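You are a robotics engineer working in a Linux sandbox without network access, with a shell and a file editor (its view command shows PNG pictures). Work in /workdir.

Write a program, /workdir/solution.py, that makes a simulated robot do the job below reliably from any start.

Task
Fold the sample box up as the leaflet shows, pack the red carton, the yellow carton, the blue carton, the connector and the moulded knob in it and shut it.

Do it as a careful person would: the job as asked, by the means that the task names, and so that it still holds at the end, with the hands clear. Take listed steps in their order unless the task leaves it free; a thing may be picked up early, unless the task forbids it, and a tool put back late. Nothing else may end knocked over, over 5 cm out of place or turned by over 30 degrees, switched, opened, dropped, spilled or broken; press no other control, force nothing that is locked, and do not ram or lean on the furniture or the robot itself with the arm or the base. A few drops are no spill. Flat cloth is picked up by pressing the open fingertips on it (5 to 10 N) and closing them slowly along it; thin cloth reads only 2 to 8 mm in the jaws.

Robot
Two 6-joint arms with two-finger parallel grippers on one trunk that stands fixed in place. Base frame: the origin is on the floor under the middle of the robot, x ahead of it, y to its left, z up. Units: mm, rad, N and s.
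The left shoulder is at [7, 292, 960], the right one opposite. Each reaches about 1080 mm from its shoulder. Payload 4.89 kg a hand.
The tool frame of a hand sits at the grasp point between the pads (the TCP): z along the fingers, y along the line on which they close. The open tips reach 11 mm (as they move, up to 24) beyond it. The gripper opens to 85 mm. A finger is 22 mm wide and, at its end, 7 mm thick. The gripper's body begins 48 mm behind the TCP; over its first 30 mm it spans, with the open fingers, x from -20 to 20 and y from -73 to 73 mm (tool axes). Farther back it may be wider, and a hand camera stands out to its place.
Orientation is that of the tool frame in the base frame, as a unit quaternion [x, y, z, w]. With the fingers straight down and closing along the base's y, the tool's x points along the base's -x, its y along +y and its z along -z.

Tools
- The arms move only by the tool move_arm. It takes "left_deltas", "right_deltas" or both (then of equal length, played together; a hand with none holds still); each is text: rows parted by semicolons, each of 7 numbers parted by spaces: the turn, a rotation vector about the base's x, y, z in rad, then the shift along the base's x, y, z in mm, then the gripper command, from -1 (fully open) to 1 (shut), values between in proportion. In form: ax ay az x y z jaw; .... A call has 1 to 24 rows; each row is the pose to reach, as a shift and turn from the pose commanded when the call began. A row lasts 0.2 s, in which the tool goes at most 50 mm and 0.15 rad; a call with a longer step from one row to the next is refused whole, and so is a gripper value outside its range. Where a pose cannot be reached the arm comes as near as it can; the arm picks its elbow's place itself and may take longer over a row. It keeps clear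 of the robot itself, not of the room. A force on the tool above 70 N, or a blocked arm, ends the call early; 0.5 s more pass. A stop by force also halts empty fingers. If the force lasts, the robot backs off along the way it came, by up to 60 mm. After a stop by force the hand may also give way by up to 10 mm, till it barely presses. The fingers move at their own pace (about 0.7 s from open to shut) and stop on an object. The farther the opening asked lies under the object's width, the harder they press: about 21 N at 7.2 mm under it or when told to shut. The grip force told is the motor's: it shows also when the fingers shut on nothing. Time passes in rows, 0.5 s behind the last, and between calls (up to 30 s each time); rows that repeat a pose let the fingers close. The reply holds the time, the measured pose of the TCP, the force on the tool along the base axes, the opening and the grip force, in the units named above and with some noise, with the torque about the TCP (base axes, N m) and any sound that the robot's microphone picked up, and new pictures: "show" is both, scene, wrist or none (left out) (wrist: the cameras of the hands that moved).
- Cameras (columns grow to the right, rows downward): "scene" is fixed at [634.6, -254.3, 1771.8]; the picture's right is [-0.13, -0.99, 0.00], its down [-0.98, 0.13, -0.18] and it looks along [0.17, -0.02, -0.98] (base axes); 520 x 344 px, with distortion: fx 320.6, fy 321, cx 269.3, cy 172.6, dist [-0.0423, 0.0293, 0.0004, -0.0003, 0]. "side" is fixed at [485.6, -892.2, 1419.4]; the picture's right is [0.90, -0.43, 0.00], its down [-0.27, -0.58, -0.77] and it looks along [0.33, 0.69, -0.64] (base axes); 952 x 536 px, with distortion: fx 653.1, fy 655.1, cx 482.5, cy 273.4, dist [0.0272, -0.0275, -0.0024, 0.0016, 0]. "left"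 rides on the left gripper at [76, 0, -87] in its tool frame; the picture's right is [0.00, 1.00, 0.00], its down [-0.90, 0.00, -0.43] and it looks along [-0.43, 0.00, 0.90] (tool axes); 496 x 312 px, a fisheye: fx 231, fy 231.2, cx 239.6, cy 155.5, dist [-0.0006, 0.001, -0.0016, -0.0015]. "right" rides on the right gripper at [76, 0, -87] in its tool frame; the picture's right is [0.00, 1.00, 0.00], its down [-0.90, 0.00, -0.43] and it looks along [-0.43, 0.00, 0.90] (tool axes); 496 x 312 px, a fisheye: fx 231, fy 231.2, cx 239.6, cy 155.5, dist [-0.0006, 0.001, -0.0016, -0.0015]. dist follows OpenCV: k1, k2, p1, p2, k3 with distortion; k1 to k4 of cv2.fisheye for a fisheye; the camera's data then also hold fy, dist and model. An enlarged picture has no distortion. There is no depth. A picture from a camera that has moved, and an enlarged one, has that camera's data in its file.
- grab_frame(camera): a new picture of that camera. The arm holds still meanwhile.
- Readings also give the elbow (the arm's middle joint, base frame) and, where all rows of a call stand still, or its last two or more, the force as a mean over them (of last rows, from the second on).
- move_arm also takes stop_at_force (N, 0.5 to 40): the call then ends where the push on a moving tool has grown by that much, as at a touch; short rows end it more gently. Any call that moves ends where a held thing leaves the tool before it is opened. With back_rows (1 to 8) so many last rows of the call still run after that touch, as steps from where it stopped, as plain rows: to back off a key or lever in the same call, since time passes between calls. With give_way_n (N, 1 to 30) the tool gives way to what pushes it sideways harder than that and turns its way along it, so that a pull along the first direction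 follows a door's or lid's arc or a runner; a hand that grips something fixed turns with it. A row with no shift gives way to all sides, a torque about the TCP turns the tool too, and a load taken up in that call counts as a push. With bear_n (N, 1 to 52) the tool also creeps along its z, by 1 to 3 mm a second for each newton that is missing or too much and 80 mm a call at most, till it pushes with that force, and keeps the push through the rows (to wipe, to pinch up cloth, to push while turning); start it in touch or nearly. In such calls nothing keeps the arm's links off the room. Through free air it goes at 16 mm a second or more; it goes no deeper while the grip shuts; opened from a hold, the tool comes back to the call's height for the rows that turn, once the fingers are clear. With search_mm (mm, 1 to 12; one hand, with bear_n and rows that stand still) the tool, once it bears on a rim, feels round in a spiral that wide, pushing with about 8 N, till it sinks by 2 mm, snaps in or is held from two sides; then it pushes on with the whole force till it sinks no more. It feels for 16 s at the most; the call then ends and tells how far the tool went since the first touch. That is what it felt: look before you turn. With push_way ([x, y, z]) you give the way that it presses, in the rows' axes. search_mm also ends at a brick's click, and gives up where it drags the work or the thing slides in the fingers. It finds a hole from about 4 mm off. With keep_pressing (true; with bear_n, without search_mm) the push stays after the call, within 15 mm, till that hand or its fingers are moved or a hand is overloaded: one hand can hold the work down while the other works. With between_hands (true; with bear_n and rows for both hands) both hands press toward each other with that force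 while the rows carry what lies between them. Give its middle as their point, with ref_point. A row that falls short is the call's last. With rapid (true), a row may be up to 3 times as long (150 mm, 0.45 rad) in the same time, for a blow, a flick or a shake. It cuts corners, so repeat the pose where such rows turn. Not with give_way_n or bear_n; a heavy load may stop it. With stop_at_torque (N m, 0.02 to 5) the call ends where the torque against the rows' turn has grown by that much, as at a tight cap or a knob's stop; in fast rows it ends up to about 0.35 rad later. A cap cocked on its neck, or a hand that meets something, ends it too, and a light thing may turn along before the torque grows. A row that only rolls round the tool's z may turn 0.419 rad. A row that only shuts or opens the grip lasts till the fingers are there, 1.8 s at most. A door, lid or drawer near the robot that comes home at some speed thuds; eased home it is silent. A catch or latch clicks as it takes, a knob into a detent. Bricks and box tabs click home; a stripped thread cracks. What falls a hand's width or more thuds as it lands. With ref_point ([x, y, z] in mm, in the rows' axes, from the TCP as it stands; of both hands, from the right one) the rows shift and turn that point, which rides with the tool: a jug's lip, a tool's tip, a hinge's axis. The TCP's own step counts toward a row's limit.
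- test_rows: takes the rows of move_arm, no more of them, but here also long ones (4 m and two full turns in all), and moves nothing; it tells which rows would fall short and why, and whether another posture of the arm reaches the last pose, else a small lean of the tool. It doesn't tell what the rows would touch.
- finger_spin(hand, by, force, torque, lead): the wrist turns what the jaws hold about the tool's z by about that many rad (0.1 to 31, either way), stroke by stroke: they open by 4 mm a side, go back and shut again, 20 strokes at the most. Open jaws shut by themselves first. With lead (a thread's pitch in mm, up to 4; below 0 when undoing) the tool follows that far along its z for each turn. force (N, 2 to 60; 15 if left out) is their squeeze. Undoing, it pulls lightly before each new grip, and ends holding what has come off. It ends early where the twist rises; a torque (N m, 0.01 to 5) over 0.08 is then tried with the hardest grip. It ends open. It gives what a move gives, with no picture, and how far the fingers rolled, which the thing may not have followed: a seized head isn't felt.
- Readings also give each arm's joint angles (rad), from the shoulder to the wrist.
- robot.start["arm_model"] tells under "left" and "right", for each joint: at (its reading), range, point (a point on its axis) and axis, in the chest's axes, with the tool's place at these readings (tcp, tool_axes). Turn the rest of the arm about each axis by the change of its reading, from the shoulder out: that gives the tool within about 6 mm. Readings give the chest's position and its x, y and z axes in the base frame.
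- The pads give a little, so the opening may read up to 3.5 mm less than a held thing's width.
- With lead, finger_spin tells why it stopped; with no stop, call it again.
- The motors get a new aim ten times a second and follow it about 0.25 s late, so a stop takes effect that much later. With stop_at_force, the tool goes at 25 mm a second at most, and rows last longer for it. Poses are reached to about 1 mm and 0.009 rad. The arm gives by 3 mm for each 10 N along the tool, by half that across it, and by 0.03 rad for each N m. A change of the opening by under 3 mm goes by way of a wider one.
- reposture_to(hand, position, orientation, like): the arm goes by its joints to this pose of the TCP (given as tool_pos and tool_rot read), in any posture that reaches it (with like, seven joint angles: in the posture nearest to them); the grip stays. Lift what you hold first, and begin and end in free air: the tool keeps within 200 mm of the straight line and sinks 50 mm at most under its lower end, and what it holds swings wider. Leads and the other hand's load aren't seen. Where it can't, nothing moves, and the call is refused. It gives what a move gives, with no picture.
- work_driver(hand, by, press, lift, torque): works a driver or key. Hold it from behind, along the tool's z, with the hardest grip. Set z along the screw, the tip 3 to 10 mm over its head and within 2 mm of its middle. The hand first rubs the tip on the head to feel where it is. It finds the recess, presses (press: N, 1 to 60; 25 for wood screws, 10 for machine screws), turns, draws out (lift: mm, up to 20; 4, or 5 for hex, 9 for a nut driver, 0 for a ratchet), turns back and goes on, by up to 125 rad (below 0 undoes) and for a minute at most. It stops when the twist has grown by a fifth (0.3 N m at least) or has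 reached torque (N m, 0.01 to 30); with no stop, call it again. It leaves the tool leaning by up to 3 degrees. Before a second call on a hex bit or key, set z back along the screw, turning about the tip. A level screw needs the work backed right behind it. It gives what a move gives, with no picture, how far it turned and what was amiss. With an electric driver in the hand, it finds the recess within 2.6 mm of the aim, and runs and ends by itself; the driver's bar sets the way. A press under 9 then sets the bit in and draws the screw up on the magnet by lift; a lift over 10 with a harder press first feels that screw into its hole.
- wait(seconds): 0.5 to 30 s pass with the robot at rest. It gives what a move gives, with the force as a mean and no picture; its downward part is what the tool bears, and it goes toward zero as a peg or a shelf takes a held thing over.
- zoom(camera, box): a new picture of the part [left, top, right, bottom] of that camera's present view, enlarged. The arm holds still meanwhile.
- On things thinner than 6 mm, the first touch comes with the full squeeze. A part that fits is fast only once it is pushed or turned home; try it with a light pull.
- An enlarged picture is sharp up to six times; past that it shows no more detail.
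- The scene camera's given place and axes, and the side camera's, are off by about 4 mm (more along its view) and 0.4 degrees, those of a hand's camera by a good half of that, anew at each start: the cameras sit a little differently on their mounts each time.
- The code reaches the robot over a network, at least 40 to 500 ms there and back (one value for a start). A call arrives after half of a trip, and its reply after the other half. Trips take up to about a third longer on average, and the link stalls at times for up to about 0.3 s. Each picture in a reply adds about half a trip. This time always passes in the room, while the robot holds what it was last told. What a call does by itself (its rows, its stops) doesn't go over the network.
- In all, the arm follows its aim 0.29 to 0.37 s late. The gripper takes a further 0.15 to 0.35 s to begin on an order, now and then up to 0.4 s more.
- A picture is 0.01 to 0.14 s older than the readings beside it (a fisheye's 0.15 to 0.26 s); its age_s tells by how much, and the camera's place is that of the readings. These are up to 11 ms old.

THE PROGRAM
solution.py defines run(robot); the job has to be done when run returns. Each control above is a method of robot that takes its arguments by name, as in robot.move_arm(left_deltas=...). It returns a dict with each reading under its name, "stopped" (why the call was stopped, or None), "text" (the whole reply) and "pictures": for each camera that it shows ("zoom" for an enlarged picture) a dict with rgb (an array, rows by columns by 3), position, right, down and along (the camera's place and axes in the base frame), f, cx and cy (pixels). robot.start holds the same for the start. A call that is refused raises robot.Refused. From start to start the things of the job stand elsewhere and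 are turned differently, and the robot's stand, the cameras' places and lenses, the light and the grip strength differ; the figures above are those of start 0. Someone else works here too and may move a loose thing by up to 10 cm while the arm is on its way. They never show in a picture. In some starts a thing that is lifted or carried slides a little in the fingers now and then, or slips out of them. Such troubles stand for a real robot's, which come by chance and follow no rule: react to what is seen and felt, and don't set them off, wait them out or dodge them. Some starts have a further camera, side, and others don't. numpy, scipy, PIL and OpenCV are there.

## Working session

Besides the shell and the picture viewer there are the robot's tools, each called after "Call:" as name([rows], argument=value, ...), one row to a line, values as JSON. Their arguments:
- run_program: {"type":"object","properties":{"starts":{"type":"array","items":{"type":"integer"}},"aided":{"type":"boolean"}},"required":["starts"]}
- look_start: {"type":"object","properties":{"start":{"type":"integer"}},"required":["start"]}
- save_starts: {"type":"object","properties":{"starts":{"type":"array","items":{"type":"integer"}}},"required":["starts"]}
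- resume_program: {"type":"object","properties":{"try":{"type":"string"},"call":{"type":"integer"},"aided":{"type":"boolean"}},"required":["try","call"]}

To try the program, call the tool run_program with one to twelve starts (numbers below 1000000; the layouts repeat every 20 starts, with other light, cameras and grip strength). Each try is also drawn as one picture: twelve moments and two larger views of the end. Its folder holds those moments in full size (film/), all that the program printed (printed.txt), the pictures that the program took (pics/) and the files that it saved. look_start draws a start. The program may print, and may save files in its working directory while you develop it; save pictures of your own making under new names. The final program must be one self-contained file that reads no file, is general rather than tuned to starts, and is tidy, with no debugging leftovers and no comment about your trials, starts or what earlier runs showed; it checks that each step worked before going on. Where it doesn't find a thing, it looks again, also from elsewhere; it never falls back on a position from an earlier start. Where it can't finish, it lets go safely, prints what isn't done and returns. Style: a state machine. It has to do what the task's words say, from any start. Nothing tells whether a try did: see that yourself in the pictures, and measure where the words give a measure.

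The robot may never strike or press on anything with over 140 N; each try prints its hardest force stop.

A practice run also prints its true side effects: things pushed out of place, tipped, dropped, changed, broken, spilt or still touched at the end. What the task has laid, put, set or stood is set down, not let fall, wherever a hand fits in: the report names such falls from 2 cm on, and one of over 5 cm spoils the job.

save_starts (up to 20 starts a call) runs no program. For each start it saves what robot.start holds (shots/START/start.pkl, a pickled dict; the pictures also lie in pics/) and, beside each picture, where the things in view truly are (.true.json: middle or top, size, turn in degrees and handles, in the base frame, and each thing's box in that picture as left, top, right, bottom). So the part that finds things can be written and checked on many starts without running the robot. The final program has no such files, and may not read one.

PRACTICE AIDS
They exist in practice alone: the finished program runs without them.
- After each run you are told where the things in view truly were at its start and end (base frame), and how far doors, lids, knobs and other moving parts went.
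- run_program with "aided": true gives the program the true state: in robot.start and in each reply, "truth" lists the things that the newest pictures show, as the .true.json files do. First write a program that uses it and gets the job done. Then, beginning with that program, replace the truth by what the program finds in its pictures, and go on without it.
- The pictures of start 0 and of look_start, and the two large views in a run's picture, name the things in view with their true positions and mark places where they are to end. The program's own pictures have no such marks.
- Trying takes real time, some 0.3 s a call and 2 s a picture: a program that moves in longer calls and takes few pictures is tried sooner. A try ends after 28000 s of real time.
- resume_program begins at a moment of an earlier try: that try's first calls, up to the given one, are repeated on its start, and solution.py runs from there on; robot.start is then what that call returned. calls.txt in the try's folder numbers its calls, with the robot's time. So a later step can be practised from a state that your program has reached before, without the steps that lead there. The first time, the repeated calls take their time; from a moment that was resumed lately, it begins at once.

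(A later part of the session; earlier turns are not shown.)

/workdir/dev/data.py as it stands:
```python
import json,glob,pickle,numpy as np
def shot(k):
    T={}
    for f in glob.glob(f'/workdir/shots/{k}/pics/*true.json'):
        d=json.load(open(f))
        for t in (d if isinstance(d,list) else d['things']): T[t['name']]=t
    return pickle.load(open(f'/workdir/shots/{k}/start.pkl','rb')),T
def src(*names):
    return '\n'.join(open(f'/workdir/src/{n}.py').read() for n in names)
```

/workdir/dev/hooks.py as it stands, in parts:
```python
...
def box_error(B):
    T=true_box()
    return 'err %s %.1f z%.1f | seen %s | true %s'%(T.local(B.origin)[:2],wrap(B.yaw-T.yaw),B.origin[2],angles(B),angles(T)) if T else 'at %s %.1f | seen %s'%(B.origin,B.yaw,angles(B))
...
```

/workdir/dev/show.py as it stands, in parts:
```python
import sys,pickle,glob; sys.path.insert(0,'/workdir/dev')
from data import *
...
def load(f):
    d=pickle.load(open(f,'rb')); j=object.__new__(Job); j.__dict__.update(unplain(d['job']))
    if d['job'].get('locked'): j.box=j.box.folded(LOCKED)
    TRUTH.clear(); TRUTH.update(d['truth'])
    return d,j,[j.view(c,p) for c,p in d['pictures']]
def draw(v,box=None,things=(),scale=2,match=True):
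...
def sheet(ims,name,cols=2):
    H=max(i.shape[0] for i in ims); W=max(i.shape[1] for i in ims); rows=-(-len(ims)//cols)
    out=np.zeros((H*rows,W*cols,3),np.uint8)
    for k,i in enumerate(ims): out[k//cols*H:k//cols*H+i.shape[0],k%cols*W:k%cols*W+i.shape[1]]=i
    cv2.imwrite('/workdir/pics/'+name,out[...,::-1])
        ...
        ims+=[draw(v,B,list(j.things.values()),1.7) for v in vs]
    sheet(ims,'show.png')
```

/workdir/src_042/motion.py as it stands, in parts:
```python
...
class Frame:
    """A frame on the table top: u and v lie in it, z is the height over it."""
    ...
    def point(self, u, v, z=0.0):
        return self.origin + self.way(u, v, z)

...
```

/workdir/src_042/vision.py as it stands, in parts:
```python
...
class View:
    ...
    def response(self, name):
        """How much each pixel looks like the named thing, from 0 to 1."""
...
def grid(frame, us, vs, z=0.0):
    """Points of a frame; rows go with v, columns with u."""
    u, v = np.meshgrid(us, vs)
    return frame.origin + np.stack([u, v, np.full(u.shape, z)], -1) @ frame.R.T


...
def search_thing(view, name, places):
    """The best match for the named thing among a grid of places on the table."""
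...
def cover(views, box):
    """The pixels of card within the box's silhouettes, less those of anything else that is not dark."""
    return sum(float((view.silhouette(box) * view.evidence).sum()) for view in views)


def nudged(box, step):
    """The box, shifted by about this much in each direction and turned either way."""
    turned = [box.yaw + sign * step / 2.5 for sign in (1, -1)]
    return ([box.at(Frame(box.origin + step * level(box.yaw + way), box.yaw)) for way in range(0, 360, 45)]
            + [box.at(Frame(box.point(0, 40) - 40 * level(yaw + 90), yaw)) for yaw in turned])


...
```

Call:
resume_program(try="042_start102", call=19, aided=true)

```text
start 102: the program ran to its end; ended at 56 s after 10 calls; force stops 0; side effects: none; picture: runs/043_start102/film.png
truly, at the start (base frame, mm): sample box middle [653.0, 363.0, 741.0], turned -25.0 degrees; red carton middle [876.0, 150.0, 748.0], turned -112.0 degrees; sample box inside top [654.0, 365.0, 743.0], turned -25.0 degrees; yellow carton middle [916.0, 305.0, 748.0], turned -161.0 degrees; blue carton middle [835.0, 339.0, 748.0], turned 31.0 degrees; connector middle [505.0, 520.0, 748.0], turned -82.0 degrees; moulded knob middle [565.0, 613.0, 748.0], turned 91.0 degrees; spacer sleeve middle [424.0, 797.0, 756.0], turned -45.0 degrees; black thumb nut middle [352.0, 796.0, 754.0], turned -135.0 degrees; sample box left back ear middle [592.0, 485.0, 741.0], turned to 0.0 degrees (shut 90.0, open 0.0); short brush strip middle [445.0, 856.0, 779.0], turned -45.0 degrees; spacer sleeve middle [385.0, 835.0, 756.0], turned -45.0 degrees; sample box left lid wing middle [636.0, 556.0, 741.0], turned to 0.0 degrees (shut 90.0, open 0.0); sample box left side middle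 [556.0, 409.0, 741.0], turned to 0.0 degrees (shut 90.0, open 0.0); black thumb nut middle [309.0, 840.0, 754.0], turned -135.0 degrees; sample box inner wall middle [598.0, 243.0, 741.0], turned to -0.0 degrees (shut 90.0, open 0.0)
truly, at the end (base frame, mm): sample box middle [557.0, 290.0, 742.0], turned -49.0 degrees; red carton middle [876.0, 150.0, 748.0], turned -112.0 degrees; sample box inside top [558.0, 291.0, 743.0], turned -49.0 degrees; yellow carton middle [916.0, 305.0, 748.0], turned -161.0 degrees; blue carton middle [835.0, 339.0, 748.0], turned 31.0 degrees; connector middle [505.0, 520.0, 748.0], turned -82.0 degrees; moulded knob middle [565.0, 613.0, 748.0], turned 91.0 degrees; sample box right side middle [628.0, 210.0, 741.0], turned to 0.0 degrees (shut 90.0, open 0.0); sample box left back ear middle [550.0, 426.0, 742.0], turned to 0.0 degrees (shut 90.0, open 0.0); sample box right back ear middle [691.0, 265.0, 742.0], turned to 1.1 degrees (shut 90.0, open 0.0); sample box left side middle [487.0, 371.0, 742.0], turned to -0.0 degrees (shut 90.0, open 0.0); sample box left lid wing middle [619.0, 473.0, 742.0], turned to 0.0 degrees (shut 90.0, open 0.0); sample box right front ear middle [563.0, 153.0, 742.0], turned to 1.1 degrees (shut 90.0, open 0.0); sample box back wall middle [621.0, 346.0, 742.0], turned to 0.0 degrees (shut 90.0, open 0.0); sample box lid middle [681.0, 399.0, 742.0], turned to -0.0 degrees (shut 90.0, open 0.0); sample box front wall middle [493.0, 234.0, 742.0], turned to 0.2 degrees (shut 90.0, open 0.0)
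truly, parts that move: sample box left back ear turns from 90 (shut) to 0 (open) degrees: 0 at the start, 0 to 0 on the way, 0 at the end; sample box left lid wing turns from 90 (shut) to 0 (open) degrees: 0 at the start, 0 to 0 on the way, 0 at the end; sample box left side turns from 90 (shut) to 0 (open) degrees: 0 at the start, -0.1 to 0 on the way, -0 at the end; sample box inner wall turns from 90 (shut) to 0 (open) degrees: -0 at the start, -0 to -0 on the way, -0 at the end; sample box back wall turns from 90 (shut) to 0 (open) degrees: -0 at the start, -0 to 0.1 on the way, 0 at the end; sample box front wall turns from 90 (shut) to 0 (open) degrees: -0 at the start, -0 to 0.2 on the way, 0.2 at the end; sample box wall top turns from 90 (shut) to 0 (open) degrees: -0 at the start, -0 to -0 on the way, -0 at the end; sample box right side turns from 90 (shut) to 0 (open) degrees: 0 at the start, -0.1 to 0.1 on the way, 0 at the end
('side', -1) 0 [566.  283.8] wrist [312.8 473.2 911. ] r258 left hand would fall short: row 2, 3, 4, 5, 6, 7, 8, 9, 10, 11, 12, 13, 14 (row 2: the arm would meet the robot's body; short by 89.0 mm and 0.0 rad; another posture of t
('side', -1) 15 [576.6 273.1] wrist [323.3 462.6 911. ] r267 left hand would fall short: row 2, 3, 4, 5, 6, 7, 8, 9, 10, 11, 12 (row 2: the arm would meet the robot's body; short by 71.0 mm and 0.0 rad; another posture of the arm r
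('side', -1) 30 [587.1 262.4] wrist [333.9 451.9 911. ] r276 left hand would fall short: row 2, 3, 4, 5, 6, 7, 8, 9 (row 2: the arm would meet the robot's body; short by 48.0 mm and 0.0 rad; another posture of the arm reaches the l
('side', -1) 45 [597.7 251.8] wrist [344.4 441.2 911. ] r285 every row is in reach
('side', -1) 60 [608.2 241.1] wrist [354.9 430.5 911. ] r295 every row is in reach
('wing', 1) 0 [676.3 392.7] wrist [328.  470.6 911. ] r273 left hand would fall short: row 2, 3, 4, 5, 6, 7, 8, 9, 10, 11, 12 (row 2: the arm would meet the robot's body; short by 51.0 mm and 0.0 rad; another posture of the arm r
('wing', 1) 15 [686.8 382. ] wrist [338.6 459.9 911. ] r281 left hand would fall short: row 2, 3, 4, 5, 6 (row 2: the arm would meet the robot's body; short by 27.0 mm and 0.0 rad; another posture of the arm reaches the last pose)
('wing', 1) 30 [697.4 371.4] wrist [349.1 449.3 911. ] r291 every row is in reach
('wing', 1) 45 [707.9 360.7] wrist [359.7 438.6 911. ] r300 every row is in reach
('wing', 1) 60 [718.5 350. ] wrist [370.2 427.9 911. ] r310 every row is in reach
```

```bash
cd /workdir && grep -h "make_room edge" runs/042*/log.txt | cut -d' ' -f7- | tr '\n' ';'; cat > /tmp/t4.py <<'E'
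import sys; sys.path.insert(0,'/workdir/dev')
from show import *
ims=[]
d,j,vs=load(glob.glob('/workdir/runs/042_start11/v052_*.pkl')[0])
for v in vs: ims+=[draw(v,j.box,(),1,False),np.repeat((v.evidence*127+127).astype(np.uint8)[...,None],3,2)]
print([round(cover(vs,b)-cover(vs,j.box)) for b in nudged(j.box,12)],[[round(cover([v],b)-cover([v],j.box)) for b in nudged(j.box,12)] for v in vs],box_error(j.box))
for r,a,n in(('12',62,'yellow carton'),('17',105,'moulded knob'),('13',64,'yellow carton'),('11',105,'moulded knob')):
    d,j,(v,)=load(glob.glob('/workdir/runs/042_start%s/v%03d_*.pkl'%(r,a))[0])
    st=np.arange(-140,141,4.); q,t=search_thing(v,n,grid(Frame(j.box.point(0,0,3),0),st,st)); print(q)
    ims+=[draw(v,None,[t],1),np.repeat((v.response(n)*255).astype(np.uint8)[...,None],3,2)]
sheet(ims,'show.png',4)
E
python3 /tmp/t4.py
```

```text
edge [558.9 276.7 739.7] -45.3 (np.float64(-359.0), np.float64(350.0));edge [ 590.8 -214.3  739.7] -90.2 (np.float64(-368.0), np.float64(341.0));edge [ 590.4 -159.2  739.6] -90.3 (np.float64(-323.0), np.float64(389.0));edge [ 591.  -197.   739.7] -89.9 (np.float64(-353.0), np.float64(356.0));edge [ 590.8 -245.4  739.7] -90.0 (np.float64(-362.0), np.float64(344.0));edge [ 589.5 -263.7  739.7] -90.4 (np.float64(-422.0), np.float64(287.0));edge [ 589.9 -212.5  739.8] -89.9 (np.float64(-362.0), np.float64(344.0));edge [ 590.6 -205.1  739.6] -90.0 (np.float64(-347.0), np.float64(359.0));edge [ 590.7 -165.3  739.5] -90.1 (np.float64(-320.0), np.float64(380.0));edge [ 590.9 -216.1  739.7] -89.7 (np.float64(-326.0), np.float64(383.0));edge [ 590.3 -178.7  739.8] -90.2 (np.float64(-338.0), np.float64(371.0));edge [ 641.1 -280.1  739.7] -90.0 (np.float64(-383.0), np.float64(326.0));[-4474, -5124, -3870, -2258, 519, -2164, -4413, -5888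, -2676, 115] [[-3908, -4478, -3301, -1360, 1359, -1001, -3233, -4844, -2032, 422], [-566, -646, -568, -898, -840, -1163, -1180, -1044, -643, -306]] err [ 1.1 -0.3] 0.2 z739.7 | seen Ls89 Rs89 LF89 RF89 LB80 RB80 fw89 wt89 iw89 tk58 Lw93 Rw87 | true Ls89 Rs89 LF90 RF90 LB80 RB79 fw89 wt83 iw96 tk63 Lw93 Rw90
0.0Traceback (most recent call last):
  File "/tmp/t4.py", line 10, in <module>
    ims+=[draw(v,None,[t],1),np.repeat((v.response(n)*255).astype(np.uint8)[...,None],3,2)]
          ~~~~^^^^^^^^^^^^^^
  File "/workdir/dev/show.py", line 27, in draw
    for q in v.pixels(t.corners()): cv2.circle(im,P(q),1,(255,0,255),-1)
                      ^^^^^^^^^
AttributeError: 'NoneType' object has no attribute 'corners'
```

View /workdir/pics/show.png

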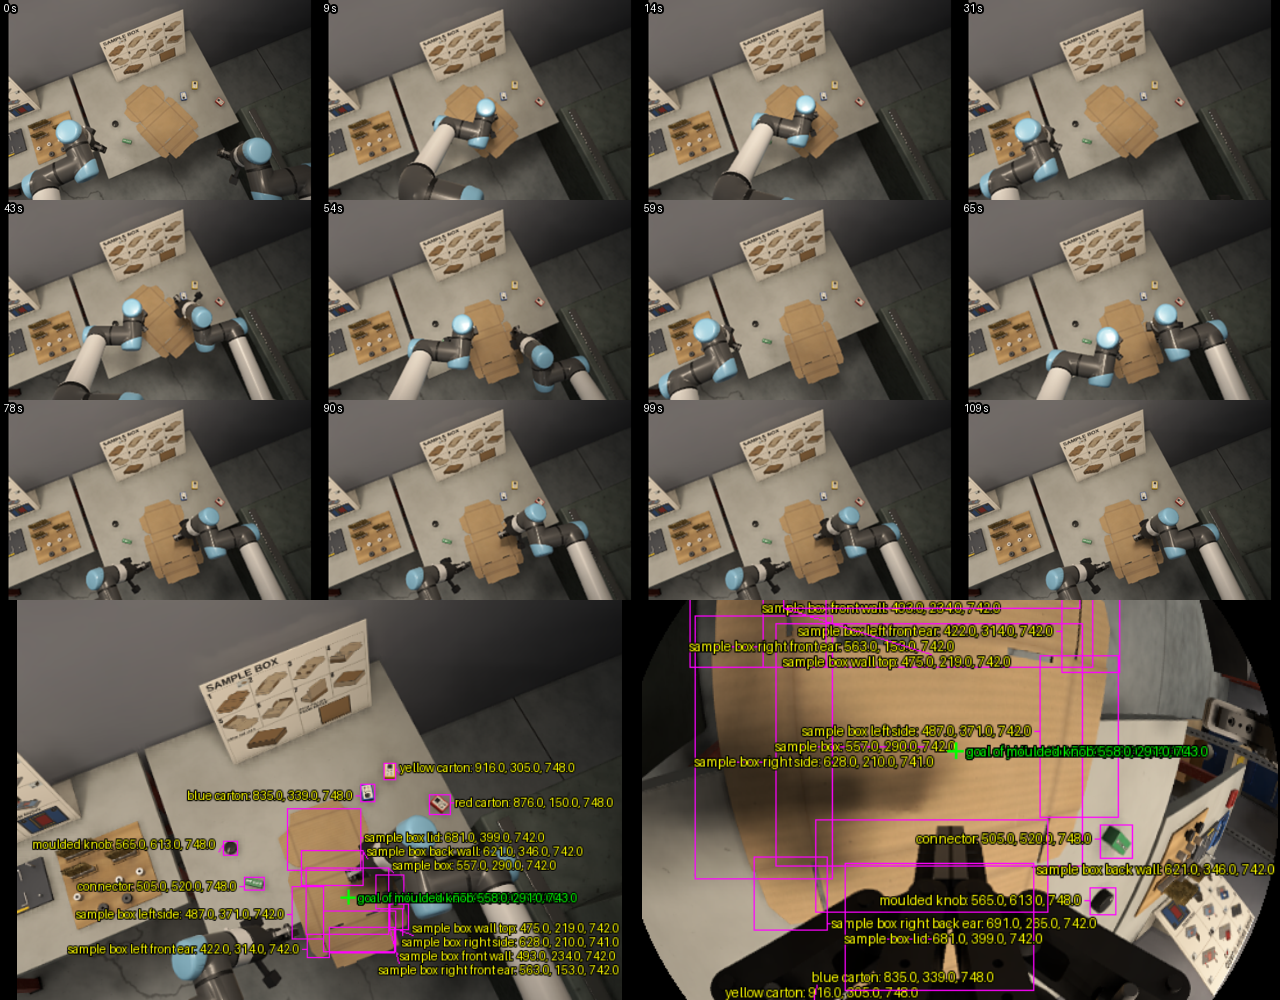

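```bash
cd /workdir && ls && wc -l src/*.py
```

```text
b.sh
bx.sh
dev
lg.sh
mk.sh
pics
runs
shots
solution.py
src
src_041
src_042
start0
summ.py
  653 src/job.py
  110 src/model.py
  254 src/motion.py
  114 src/paths.py
  338 src/vision.py
 1469 total
```

```bash
cd /workdir && cat src/motion.py src/model.py
```

```text
"""Folds the sample box, packs it and shuts it.

The box is followed as a model of panels and creases that is fitted to the hand cameras' pictures. Flaps are lifted
from below where they overhang the table's edge, and are bent past their place because the card springs back.
Lengths are in mm and angles in degrees.
"""
import re
from collections import Counter

import cv2
import numpy as np
from scipy import ndimage
from scipy.spatial.transform import Rotation

UP = np.array([0.0, 0.0, 1.0])
HANDS = ('left', 'right')
OTHER = {'left': 'right', 'right': 'left'}


class Setback(Exception):
    """A step did not work."""


# ---------------------------------------------------------------- geometry

def unit(v):
    v = np.asarray(v, float)
    return v / np.linalg.norm(v)


def turn(axis, degrees):
    return Rotation.from_rotvec(unit(axis) * np.radians(degrees)).as_matrix()


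def wrap(degrees, period=360):
    return (degrees + period / 2) % period - period / 2


def heading(v):
    return np.degrees(np.arctan2(v[1], v[0]))


def planar(degrees):
    return np.array([np.cos(np.radians(degrees)), np.sin(np.radians(degrees))])


def level(degrees):
    return np.array([*planar(degrees), 0.0])


def apart(a, b):
    return np.hypot(a[0] - b[0], a[1] - b[1])


def clearance(polygon, points):
    """The least distance of the points from the polygon's convex hull, seen from above; negative inside."""
    hull = cv2.convexHull(np.float32(polygon)[:, :2].copy())
    return min((-cv2.pointPolygonTest(hull, (float(p[0]), float(p[1])), True) for p in points), default=np.inf)


class Frame:
    """A frame on the table top: u and v lie in it, z is the height over it."""

    def __init__(self, origin, yaw):
        self.origin, self.yaw = np.array(origin, float), wrap(yaw)
        self.R = np.stack([level(yaw), level(yaw + 90), UP], 1)

    def point(self, u, v, z=0.0):
        return self.origin + self.way(u, v, z)

    def way(self, u, v, z=0.0):
        return self.R @ np.array([u, v, z], float)

    def local(self, p):
        return (np.asarray(p, float) - self.origin) @ self.R


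# ---------------------------------------------------------------- moving

REACH = 910.0
ROLL = 150.0


def tip_length(width):
    """How far the fingertips reach beyond the TCP at this opening."""
    return float(np.interp(width, [0, 10, 20, 40, 60, 75, 85], [24, 24, 23.7, 22, 18.5, 14.5, 11]))


class Pose:
    """A hand's pose: the middle between its fingertips, the way its camera faces while it is upright,
    the lean of its body (a level vector), its opening and the opening asked of it."""

    def __init__(self, tip, facing, lean=(0, 0, 0), width=0.0, asked=None):
        self.tip, self.facing, self.lean = np.array(tip, float), facing, np.array(lean, float)
        self.width, self.asked = width, width if asked is None else asked

    @classmethod
    def from_axes(cls, tip, R, width):
        body = -R[:, 2]
        lean = level(heading(body)) * np.degrees(np.arccos(np.clip(body[2], -1, 1)))
        tilt = Rotation.from_rotvec(np.radians(np.cross(UP, lean))).as_matrix()
        return cls(tip, heading(tilt.T @ R[:, 0]), lean, width)

    @property
    def R(self):
        tilt = Rotation.from_rotvec(np.radians(np.cross(UP, self.lean))).as_matrix()
        return tilt @ np.stack([level(self.facing), level(self.facing - 90), -UP], 1)

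    @property
    def tcp(self):
        return self.tip - self.R[:, 2] * tip_length(self.width)

    def but(self, **changes):
        values = dict(tip=self.tip, facing=self.facing, lean=self.lean, width=self.width)
        if 'width' not in changes:
            values['asked'] = self.asked
        return Pose(**(values | changes))

    def shifted(self, by):
        return self.but(tip=self.tip + by)

    def raised(self, height):
        return self.but(tip=[*self.tip[:2], max(self.tip[2], height)])

    def carried(self, start, end):
        """This pose as it rides along with a frame that goes from start to end."""
        return self.but(tip=end.point(*start.local(self.tip)), facing=self.facing + end.yaw - start.yaw,
                        lean=end.R @ start.R.T @ self.lean)

    def fingers(self, step=1.0):
        """Points on the edges of both fingers, from the middle of their tips."""
        back = np.arange(0, 60, step)
        thick = np.interp(back, [0, 6.9, 7, 30, 52, 60], [7, 7, 13, 15, 33, 39])
        wide = np.where(back < 7, 11, 14)
        return np.concatenate([np.stack([x * wide, side * (self.width / 2 + y * thick), -back], 1)
                               for x in (-1, 0, 1) for side in (-1, 1) for y in (0, 1)]) @ self.R.T

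    def gap(self, points):
        """The least distance from the points to the fingers, knuckles, body and camera."""
        half, local = self.width / 2, (points - self.tip) @ self.R
        local[:, 1] = np.abs(local[:, 1])
        blocks = np.array([[(-11, half, -7), (11, half + 7, 0)], [(-14, half, -32), (14, half + 14, -7)],
                           [(-14, 0, -46), (14, half + 22, -32)], [(-20, 0, -110), (20, 73, -58)],
                           [(-14, 0, -58), (14, half + 33, -46)], [(-55, 0, -200), (100, 38, -105)]])
        outside = np.maximum(blocks[:, 0] - local[:, None], local[:, None] - blocks[:, 1])
        return np.linalg.norm(np.maximum(outside, 0), axis=2).min()


class Arms:
    """Moves the two hands through lists of poses and keeps the newest readings."""

    def __init__(self, robot):
        self.robot, self.reading, self.calls, self.clicks = robot, dict(robot.start), 0, 0
        chest, axes = np.array(robot.start['chest position']), np.array(robot.start['chest axes'])
        self.base = {h: chest + np.array(robot.start['arm_model'][h]['point'][0]) @ axes for h in HANDS}
        self.aim = {h: self.pose(h, min(self.width(h), 85.0)) for h in HANDS}

    def call(self, name, **arguments):
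        reply = getattr(self.robot, name)(**arguments)
        self.reading.update(reply)
        self.calls += 1
        self.clicks += reply['text'].count('click')
        return reply

    def width(self, hand):
        return self.reading[hand + '_gripper_width']

    def bearing(self, hand):
        """How hard the hand presses down."""
        return self.reading[hand + '_wrist_force'][2]

    def pose(self, hand, width=None):
        R = Rotation.from_quat(self.reading[hand + '_tool_rot']).as_matrix()
        width = self.aim[hand].width if width is None else width
        return Pose.from_axes(self.reading[hand + '_tool_pos'] + R[:, 2] * tip_length(width), R, width)

    def settle(self, *hands):
        """Takes the measured pose as the commanded one; right when the hand bears no load."""
        for hand in hands:
            self.aim[hand] = self.pose(hand).but(asked=self.aim[hand].asked)

    def homeward(self, hand, point):
        return level(heading(self.base[hand] - point))

    def roll(self, hand, pose):
        """The wrist's roll: zero when the camera faces the arm's own base."""
        return wrap(pose.facing - heading(self.base[hand] - pose.tip))

    def stretch(self, hand, poses):
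        """The greatest distance of the wrist from the shoulder."""
        return max(np.linalg.norm(p.tcp - 242 * p.R[:, 2] - self.base[hand]) for p in poses)

    def within_reach(self, hand, path, way, most=30):
        """The poses path(lean) for the least lean along this way with which the arm reaches them all."""
        for degrees in range(0, most + 1, 2):
            poses = path(way * degrees)
            if self.stretch(hand, poses) <= REACH:
                break
        return poses

    def rows_between(self, hand, a, b, step):
        swing = wrap(heading(self.base[hand] - b.tip) - heading(self.base[hand] - a.tip))
        spin = self.roll(hand, b) - self.roll(hand, a) + swing
        angle = np.radians(np.hypot(spin, np.linalg.norm(b.lean - a.lean)) * 1.1)
        distance = np.linalg.norm(b.tcp - a.tcp)
        count = max(1, int(np.ceil(max(distance / step, (distance + 24 * angle) / 47, angle / 0.145))))
        mix = lambda p, q, k: p + (q - p) * k / count
        return [Pose(mix(a.tip, b.tip, k), mix(a.facing, a.facing + spin, k), mix(a.lean, b.lean, k),
                     mix(a.width, b.width, k), b.asked if k == count else mix(a.asked, b.asked, k))
                for k in range(1, count + 1)]

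    def row(self, hand, pose):
        start = self.aim[hand]
        jaw = np.clip(1 - 2 * pose.asked / 85, -1, 1)
        values = [*Rotation.from_matrix(pose.R @ start.R.T).as_rotvec(), *(pose.tcp - start.tcp), jaw]
        return ' '.join('%.5f' % x for x in values)

    def move(self, paths, step=44.0, carrying=False, show=None, **options):
        """Runs each hand through its poses. Returns whether a touch (stop_at_force) ended the motion early."""
        rows = {h: [row for a, b in zip([self.aim[h]] + poses, poses) for row in self.rows_between(h, a, b, step)]
                for h, poses in paths.items()}
        count = max(len(r) for r in rows.values())
        for first in range(0, count, 24):
            batch = {h: [r[min(k, len(r) - 1)] for k in range(first, min(count, first + 24))]
                     for h, r in rows.items()}
            deltas = {h + '_deltas': '; '.join(self.row(h, p) for p in r) for h, r in batch.items()}
            reply = self.call('move_arm', **deltas, **options, **({'show': show} if show and first + 24 >= count else {}))
            stopped, short = reply['stopped'], 'out of reach' in reply['text']
            if not stopped and not short:
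                self.aim.update({h: r[-1] for h, r in batch.items()})
                continue
            found = re.search(r'stopped in row (\d+)', reply['text'])
            done = first + (int(found[1]) if found else 24)
            rest = {h: r[min(done, len(r) - 1):] for h, r in rows.items()}
            self.aim.update({h: r[0] for h, r in rest.items()})
            self.settle(*paths)
            if stopped and 'left the tool' in stopped and not carrying:
                return self.move(rest, step, carrying, show, **options)
            if stopped and 'left the tool' not in stopped and 'stop_at_force' in options:
                return True
            raise Setback(stopped or 'a pose is out of reach')
        return False

    def press(self, hands, force, keep=False, depth=16):
        """Presses straight down where the hands stand, on something that is at most this far below."""
        lowest = {h: self.pose(h).tip[2] - depth for h in hands}
        for _ in range(5):
            self.move({h: [self.aim[h]] * 6 for h in hands}, bear_n=force, push_way=[0, 0, -1],
                      **({'keep_pressing': True} if keep else {}))
            if any(self.pose(h).tip[2] < lowest[h] for h in hands):
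                break
            if all(self.bearing(h) > 0.6 * force for h in hands):
                return
        raise Setback('nothing bears the hand where it presses')

# ---------------------------------------------------------------- the box and the things to pack

CARD = 3.0


def mirrored(half):
    return half + [(-u, v) for u, v in reversed(half)]


def blank_panels():
    """Each panel of the flat blank: its parent, a point of its crease, the way it runs from there, its outline."""
    panels = {
        'floor': (None, (0, 0), (0, 1), mirrored([(86.5, -64), (86.5, 64)])),
        'front': ('floor', (0, -64), (0, -1), mirrored([(88.3, -105), (88.3, -64)])),
        'top': ('front', (0, -105), (0, -1), mirrored([(84.5, -111.7), (84.5, -105)])),
        'inner': ('top', (0, -111.7), (0, -1), mirrored([(30.5, -149.6), (33, -152.5), (63, -152.5), (65.5, -149.6),
                                                         (81.7, -149.6), (84, -111.7)])),
        'back': ('floor', (0, 64), (0, 1), mirrored([(86.8, 64), (86.8, 105)])),
        'lid': ('back', (0, 105), (0, 1), mirrored([(83.3, 105), (83.3, 223)])),
        'tuck': ('lid', (0, 223), (0, 1), mirrored([(77.2, 223), (67.3, 256)]))}
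    for s in (1, -1):
        flip = lambda outline: [(s * u, v) for u, v in outline[::s]]
        panels['side', s] = ('floor', (86.5 * s, 0), (s, 0), flip([(86.5, -61.5), (127.8, -61.5), (127.8, 61.5),
                                                                   (86.5, 61.5)]))
        panels['ear', s, -1] = (('side', s), (0, -60.7), (0, -1), flip([(90.3, -113), (116, -113), (126.2, -92.7),
                                                                        (126.2, -60.7), (90.3, -60.7)]))
        panels['ear', s, 1] = (('side', s), (0, 60.7), (0, 1), flip([(90.3, 60.7), (126.2, 60.7), (126.2, 91),
                                                                     (116.5, 109.4), (90.3, 109.4)]))
        panels['wing', s] = ('lid', (81.8 * s, 0), (s, 0), flip([(81.8, 111.5), (89.5, 112.6), (95.5, 117), (103, 125),
                                                                 (109, 134.7), (115.2, 148.3), (115.2, 204), (81.8, 217)]))
    return panels


PANELS = blank_panels()
# The creases that stay as they are once the front wall's tabs are home.
LOCKED = {name: 89.0 for name in [('side', 1), ('side', -1), ('ear', 1, -1), ('ear', -1, -1), 'front', 'top', 'inner']}


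class Box(Frame):
    """The sample box: the frame of its floor (v points to the lid) and the angle of each crease."""

    def __init__(self, origin, yaw, folds=None):
        super().__init__(origin, yaw)
        self.folds = {name: 0.0 for name in PANELS} | (folds or {})

    @property
    def locked(self):
        return all(self.folds[name] == angle for name, angle in LOCKED.items())

    @property
    def lid_slope(self):
        """0 while the lid lies flat and open, 180 when it is shut."""
        return self.folds['back'] + self.folds['lid']

    def at(self, frame):
        return Box(frame.origin, frame.yaw, self.folds)

    def folded(self, folds):
        return Box(self.origin, self.yaw, self.folds | folds)

    def placements(self):
        """For each panel, the turn and shift that take its flat mid-plane to where it is now."""
        placed = {None: (self.R, self.point(0, 0, CARD / 2))}
        for name, (parent, crease, run, _) in PANELS.items():
            (c, s), out, crease = planar(self.folds[name]), np.array([*run, 0.0]), np.array([*crease, 0.0])
            fold = np.eye(3) + (c - 1) * (np.outer(out, out) + np.outer(UP, UP)) \
                + s * (np.outer(UP, out) - np.outer(out, UP))
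            R, t = placed[parent]
            placed[name] = (R @ fold, t + R @ (crease - fold @ crease))
        del placed[None]
        return placed

    def outlines(self, offset=0.0):
        return {name: np.array([(u, v, offset) for u, v in PANELS[name][3]]) @ R.T + t
                for name, (R, t) in self.placements().items()}

    def corners(self):
        return np.concatenate(list(self.outlines().values()))


SIZES = {'red carton': (42, 30, 17), 'yellow carton': (42, 30, 17), 'blue carton': (42, 30, 17),
         'connector': (46, 18, 17), 'moulded knob': (32, 32, 16)}


class Thing(Frame):
    """One of the things to pack, as it lies: u runs along its longer level side."""

    def __init__(self, name, origin, yaw, size=None):
        super().__init__(origin, yaw)
        self.name, self.size, self.round = name, size or SIZES[name], 'knob' in name

    def at(self, frame):
        return Thing(self.name, frame.origin, frame.yaw, self.size)

    def corners(self):
        a, b, height = self.size
        ring = [planar(k * 22.5) * a / 2 for k in range(16)] if self.round else rectangle(a, b)
        return np.array([self.point(u, v, z) for z in (0, height) for u, v in ring])

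    def footprint(self):
        return self.corners()[:16 if self.round else 4]

    def rim(self):
        top = self.footprint() + UP * self.size[2]
        return np.concatenate([top + (np.roll(top, 1, 0) - top) * k / 6 for k in range(6)])


def rectangle(length, width):
    return [(-length / 2, -width / 2), (length / 2, -width / 2), (length / 2, width / 2), (-length / 2, width / 2)]
```

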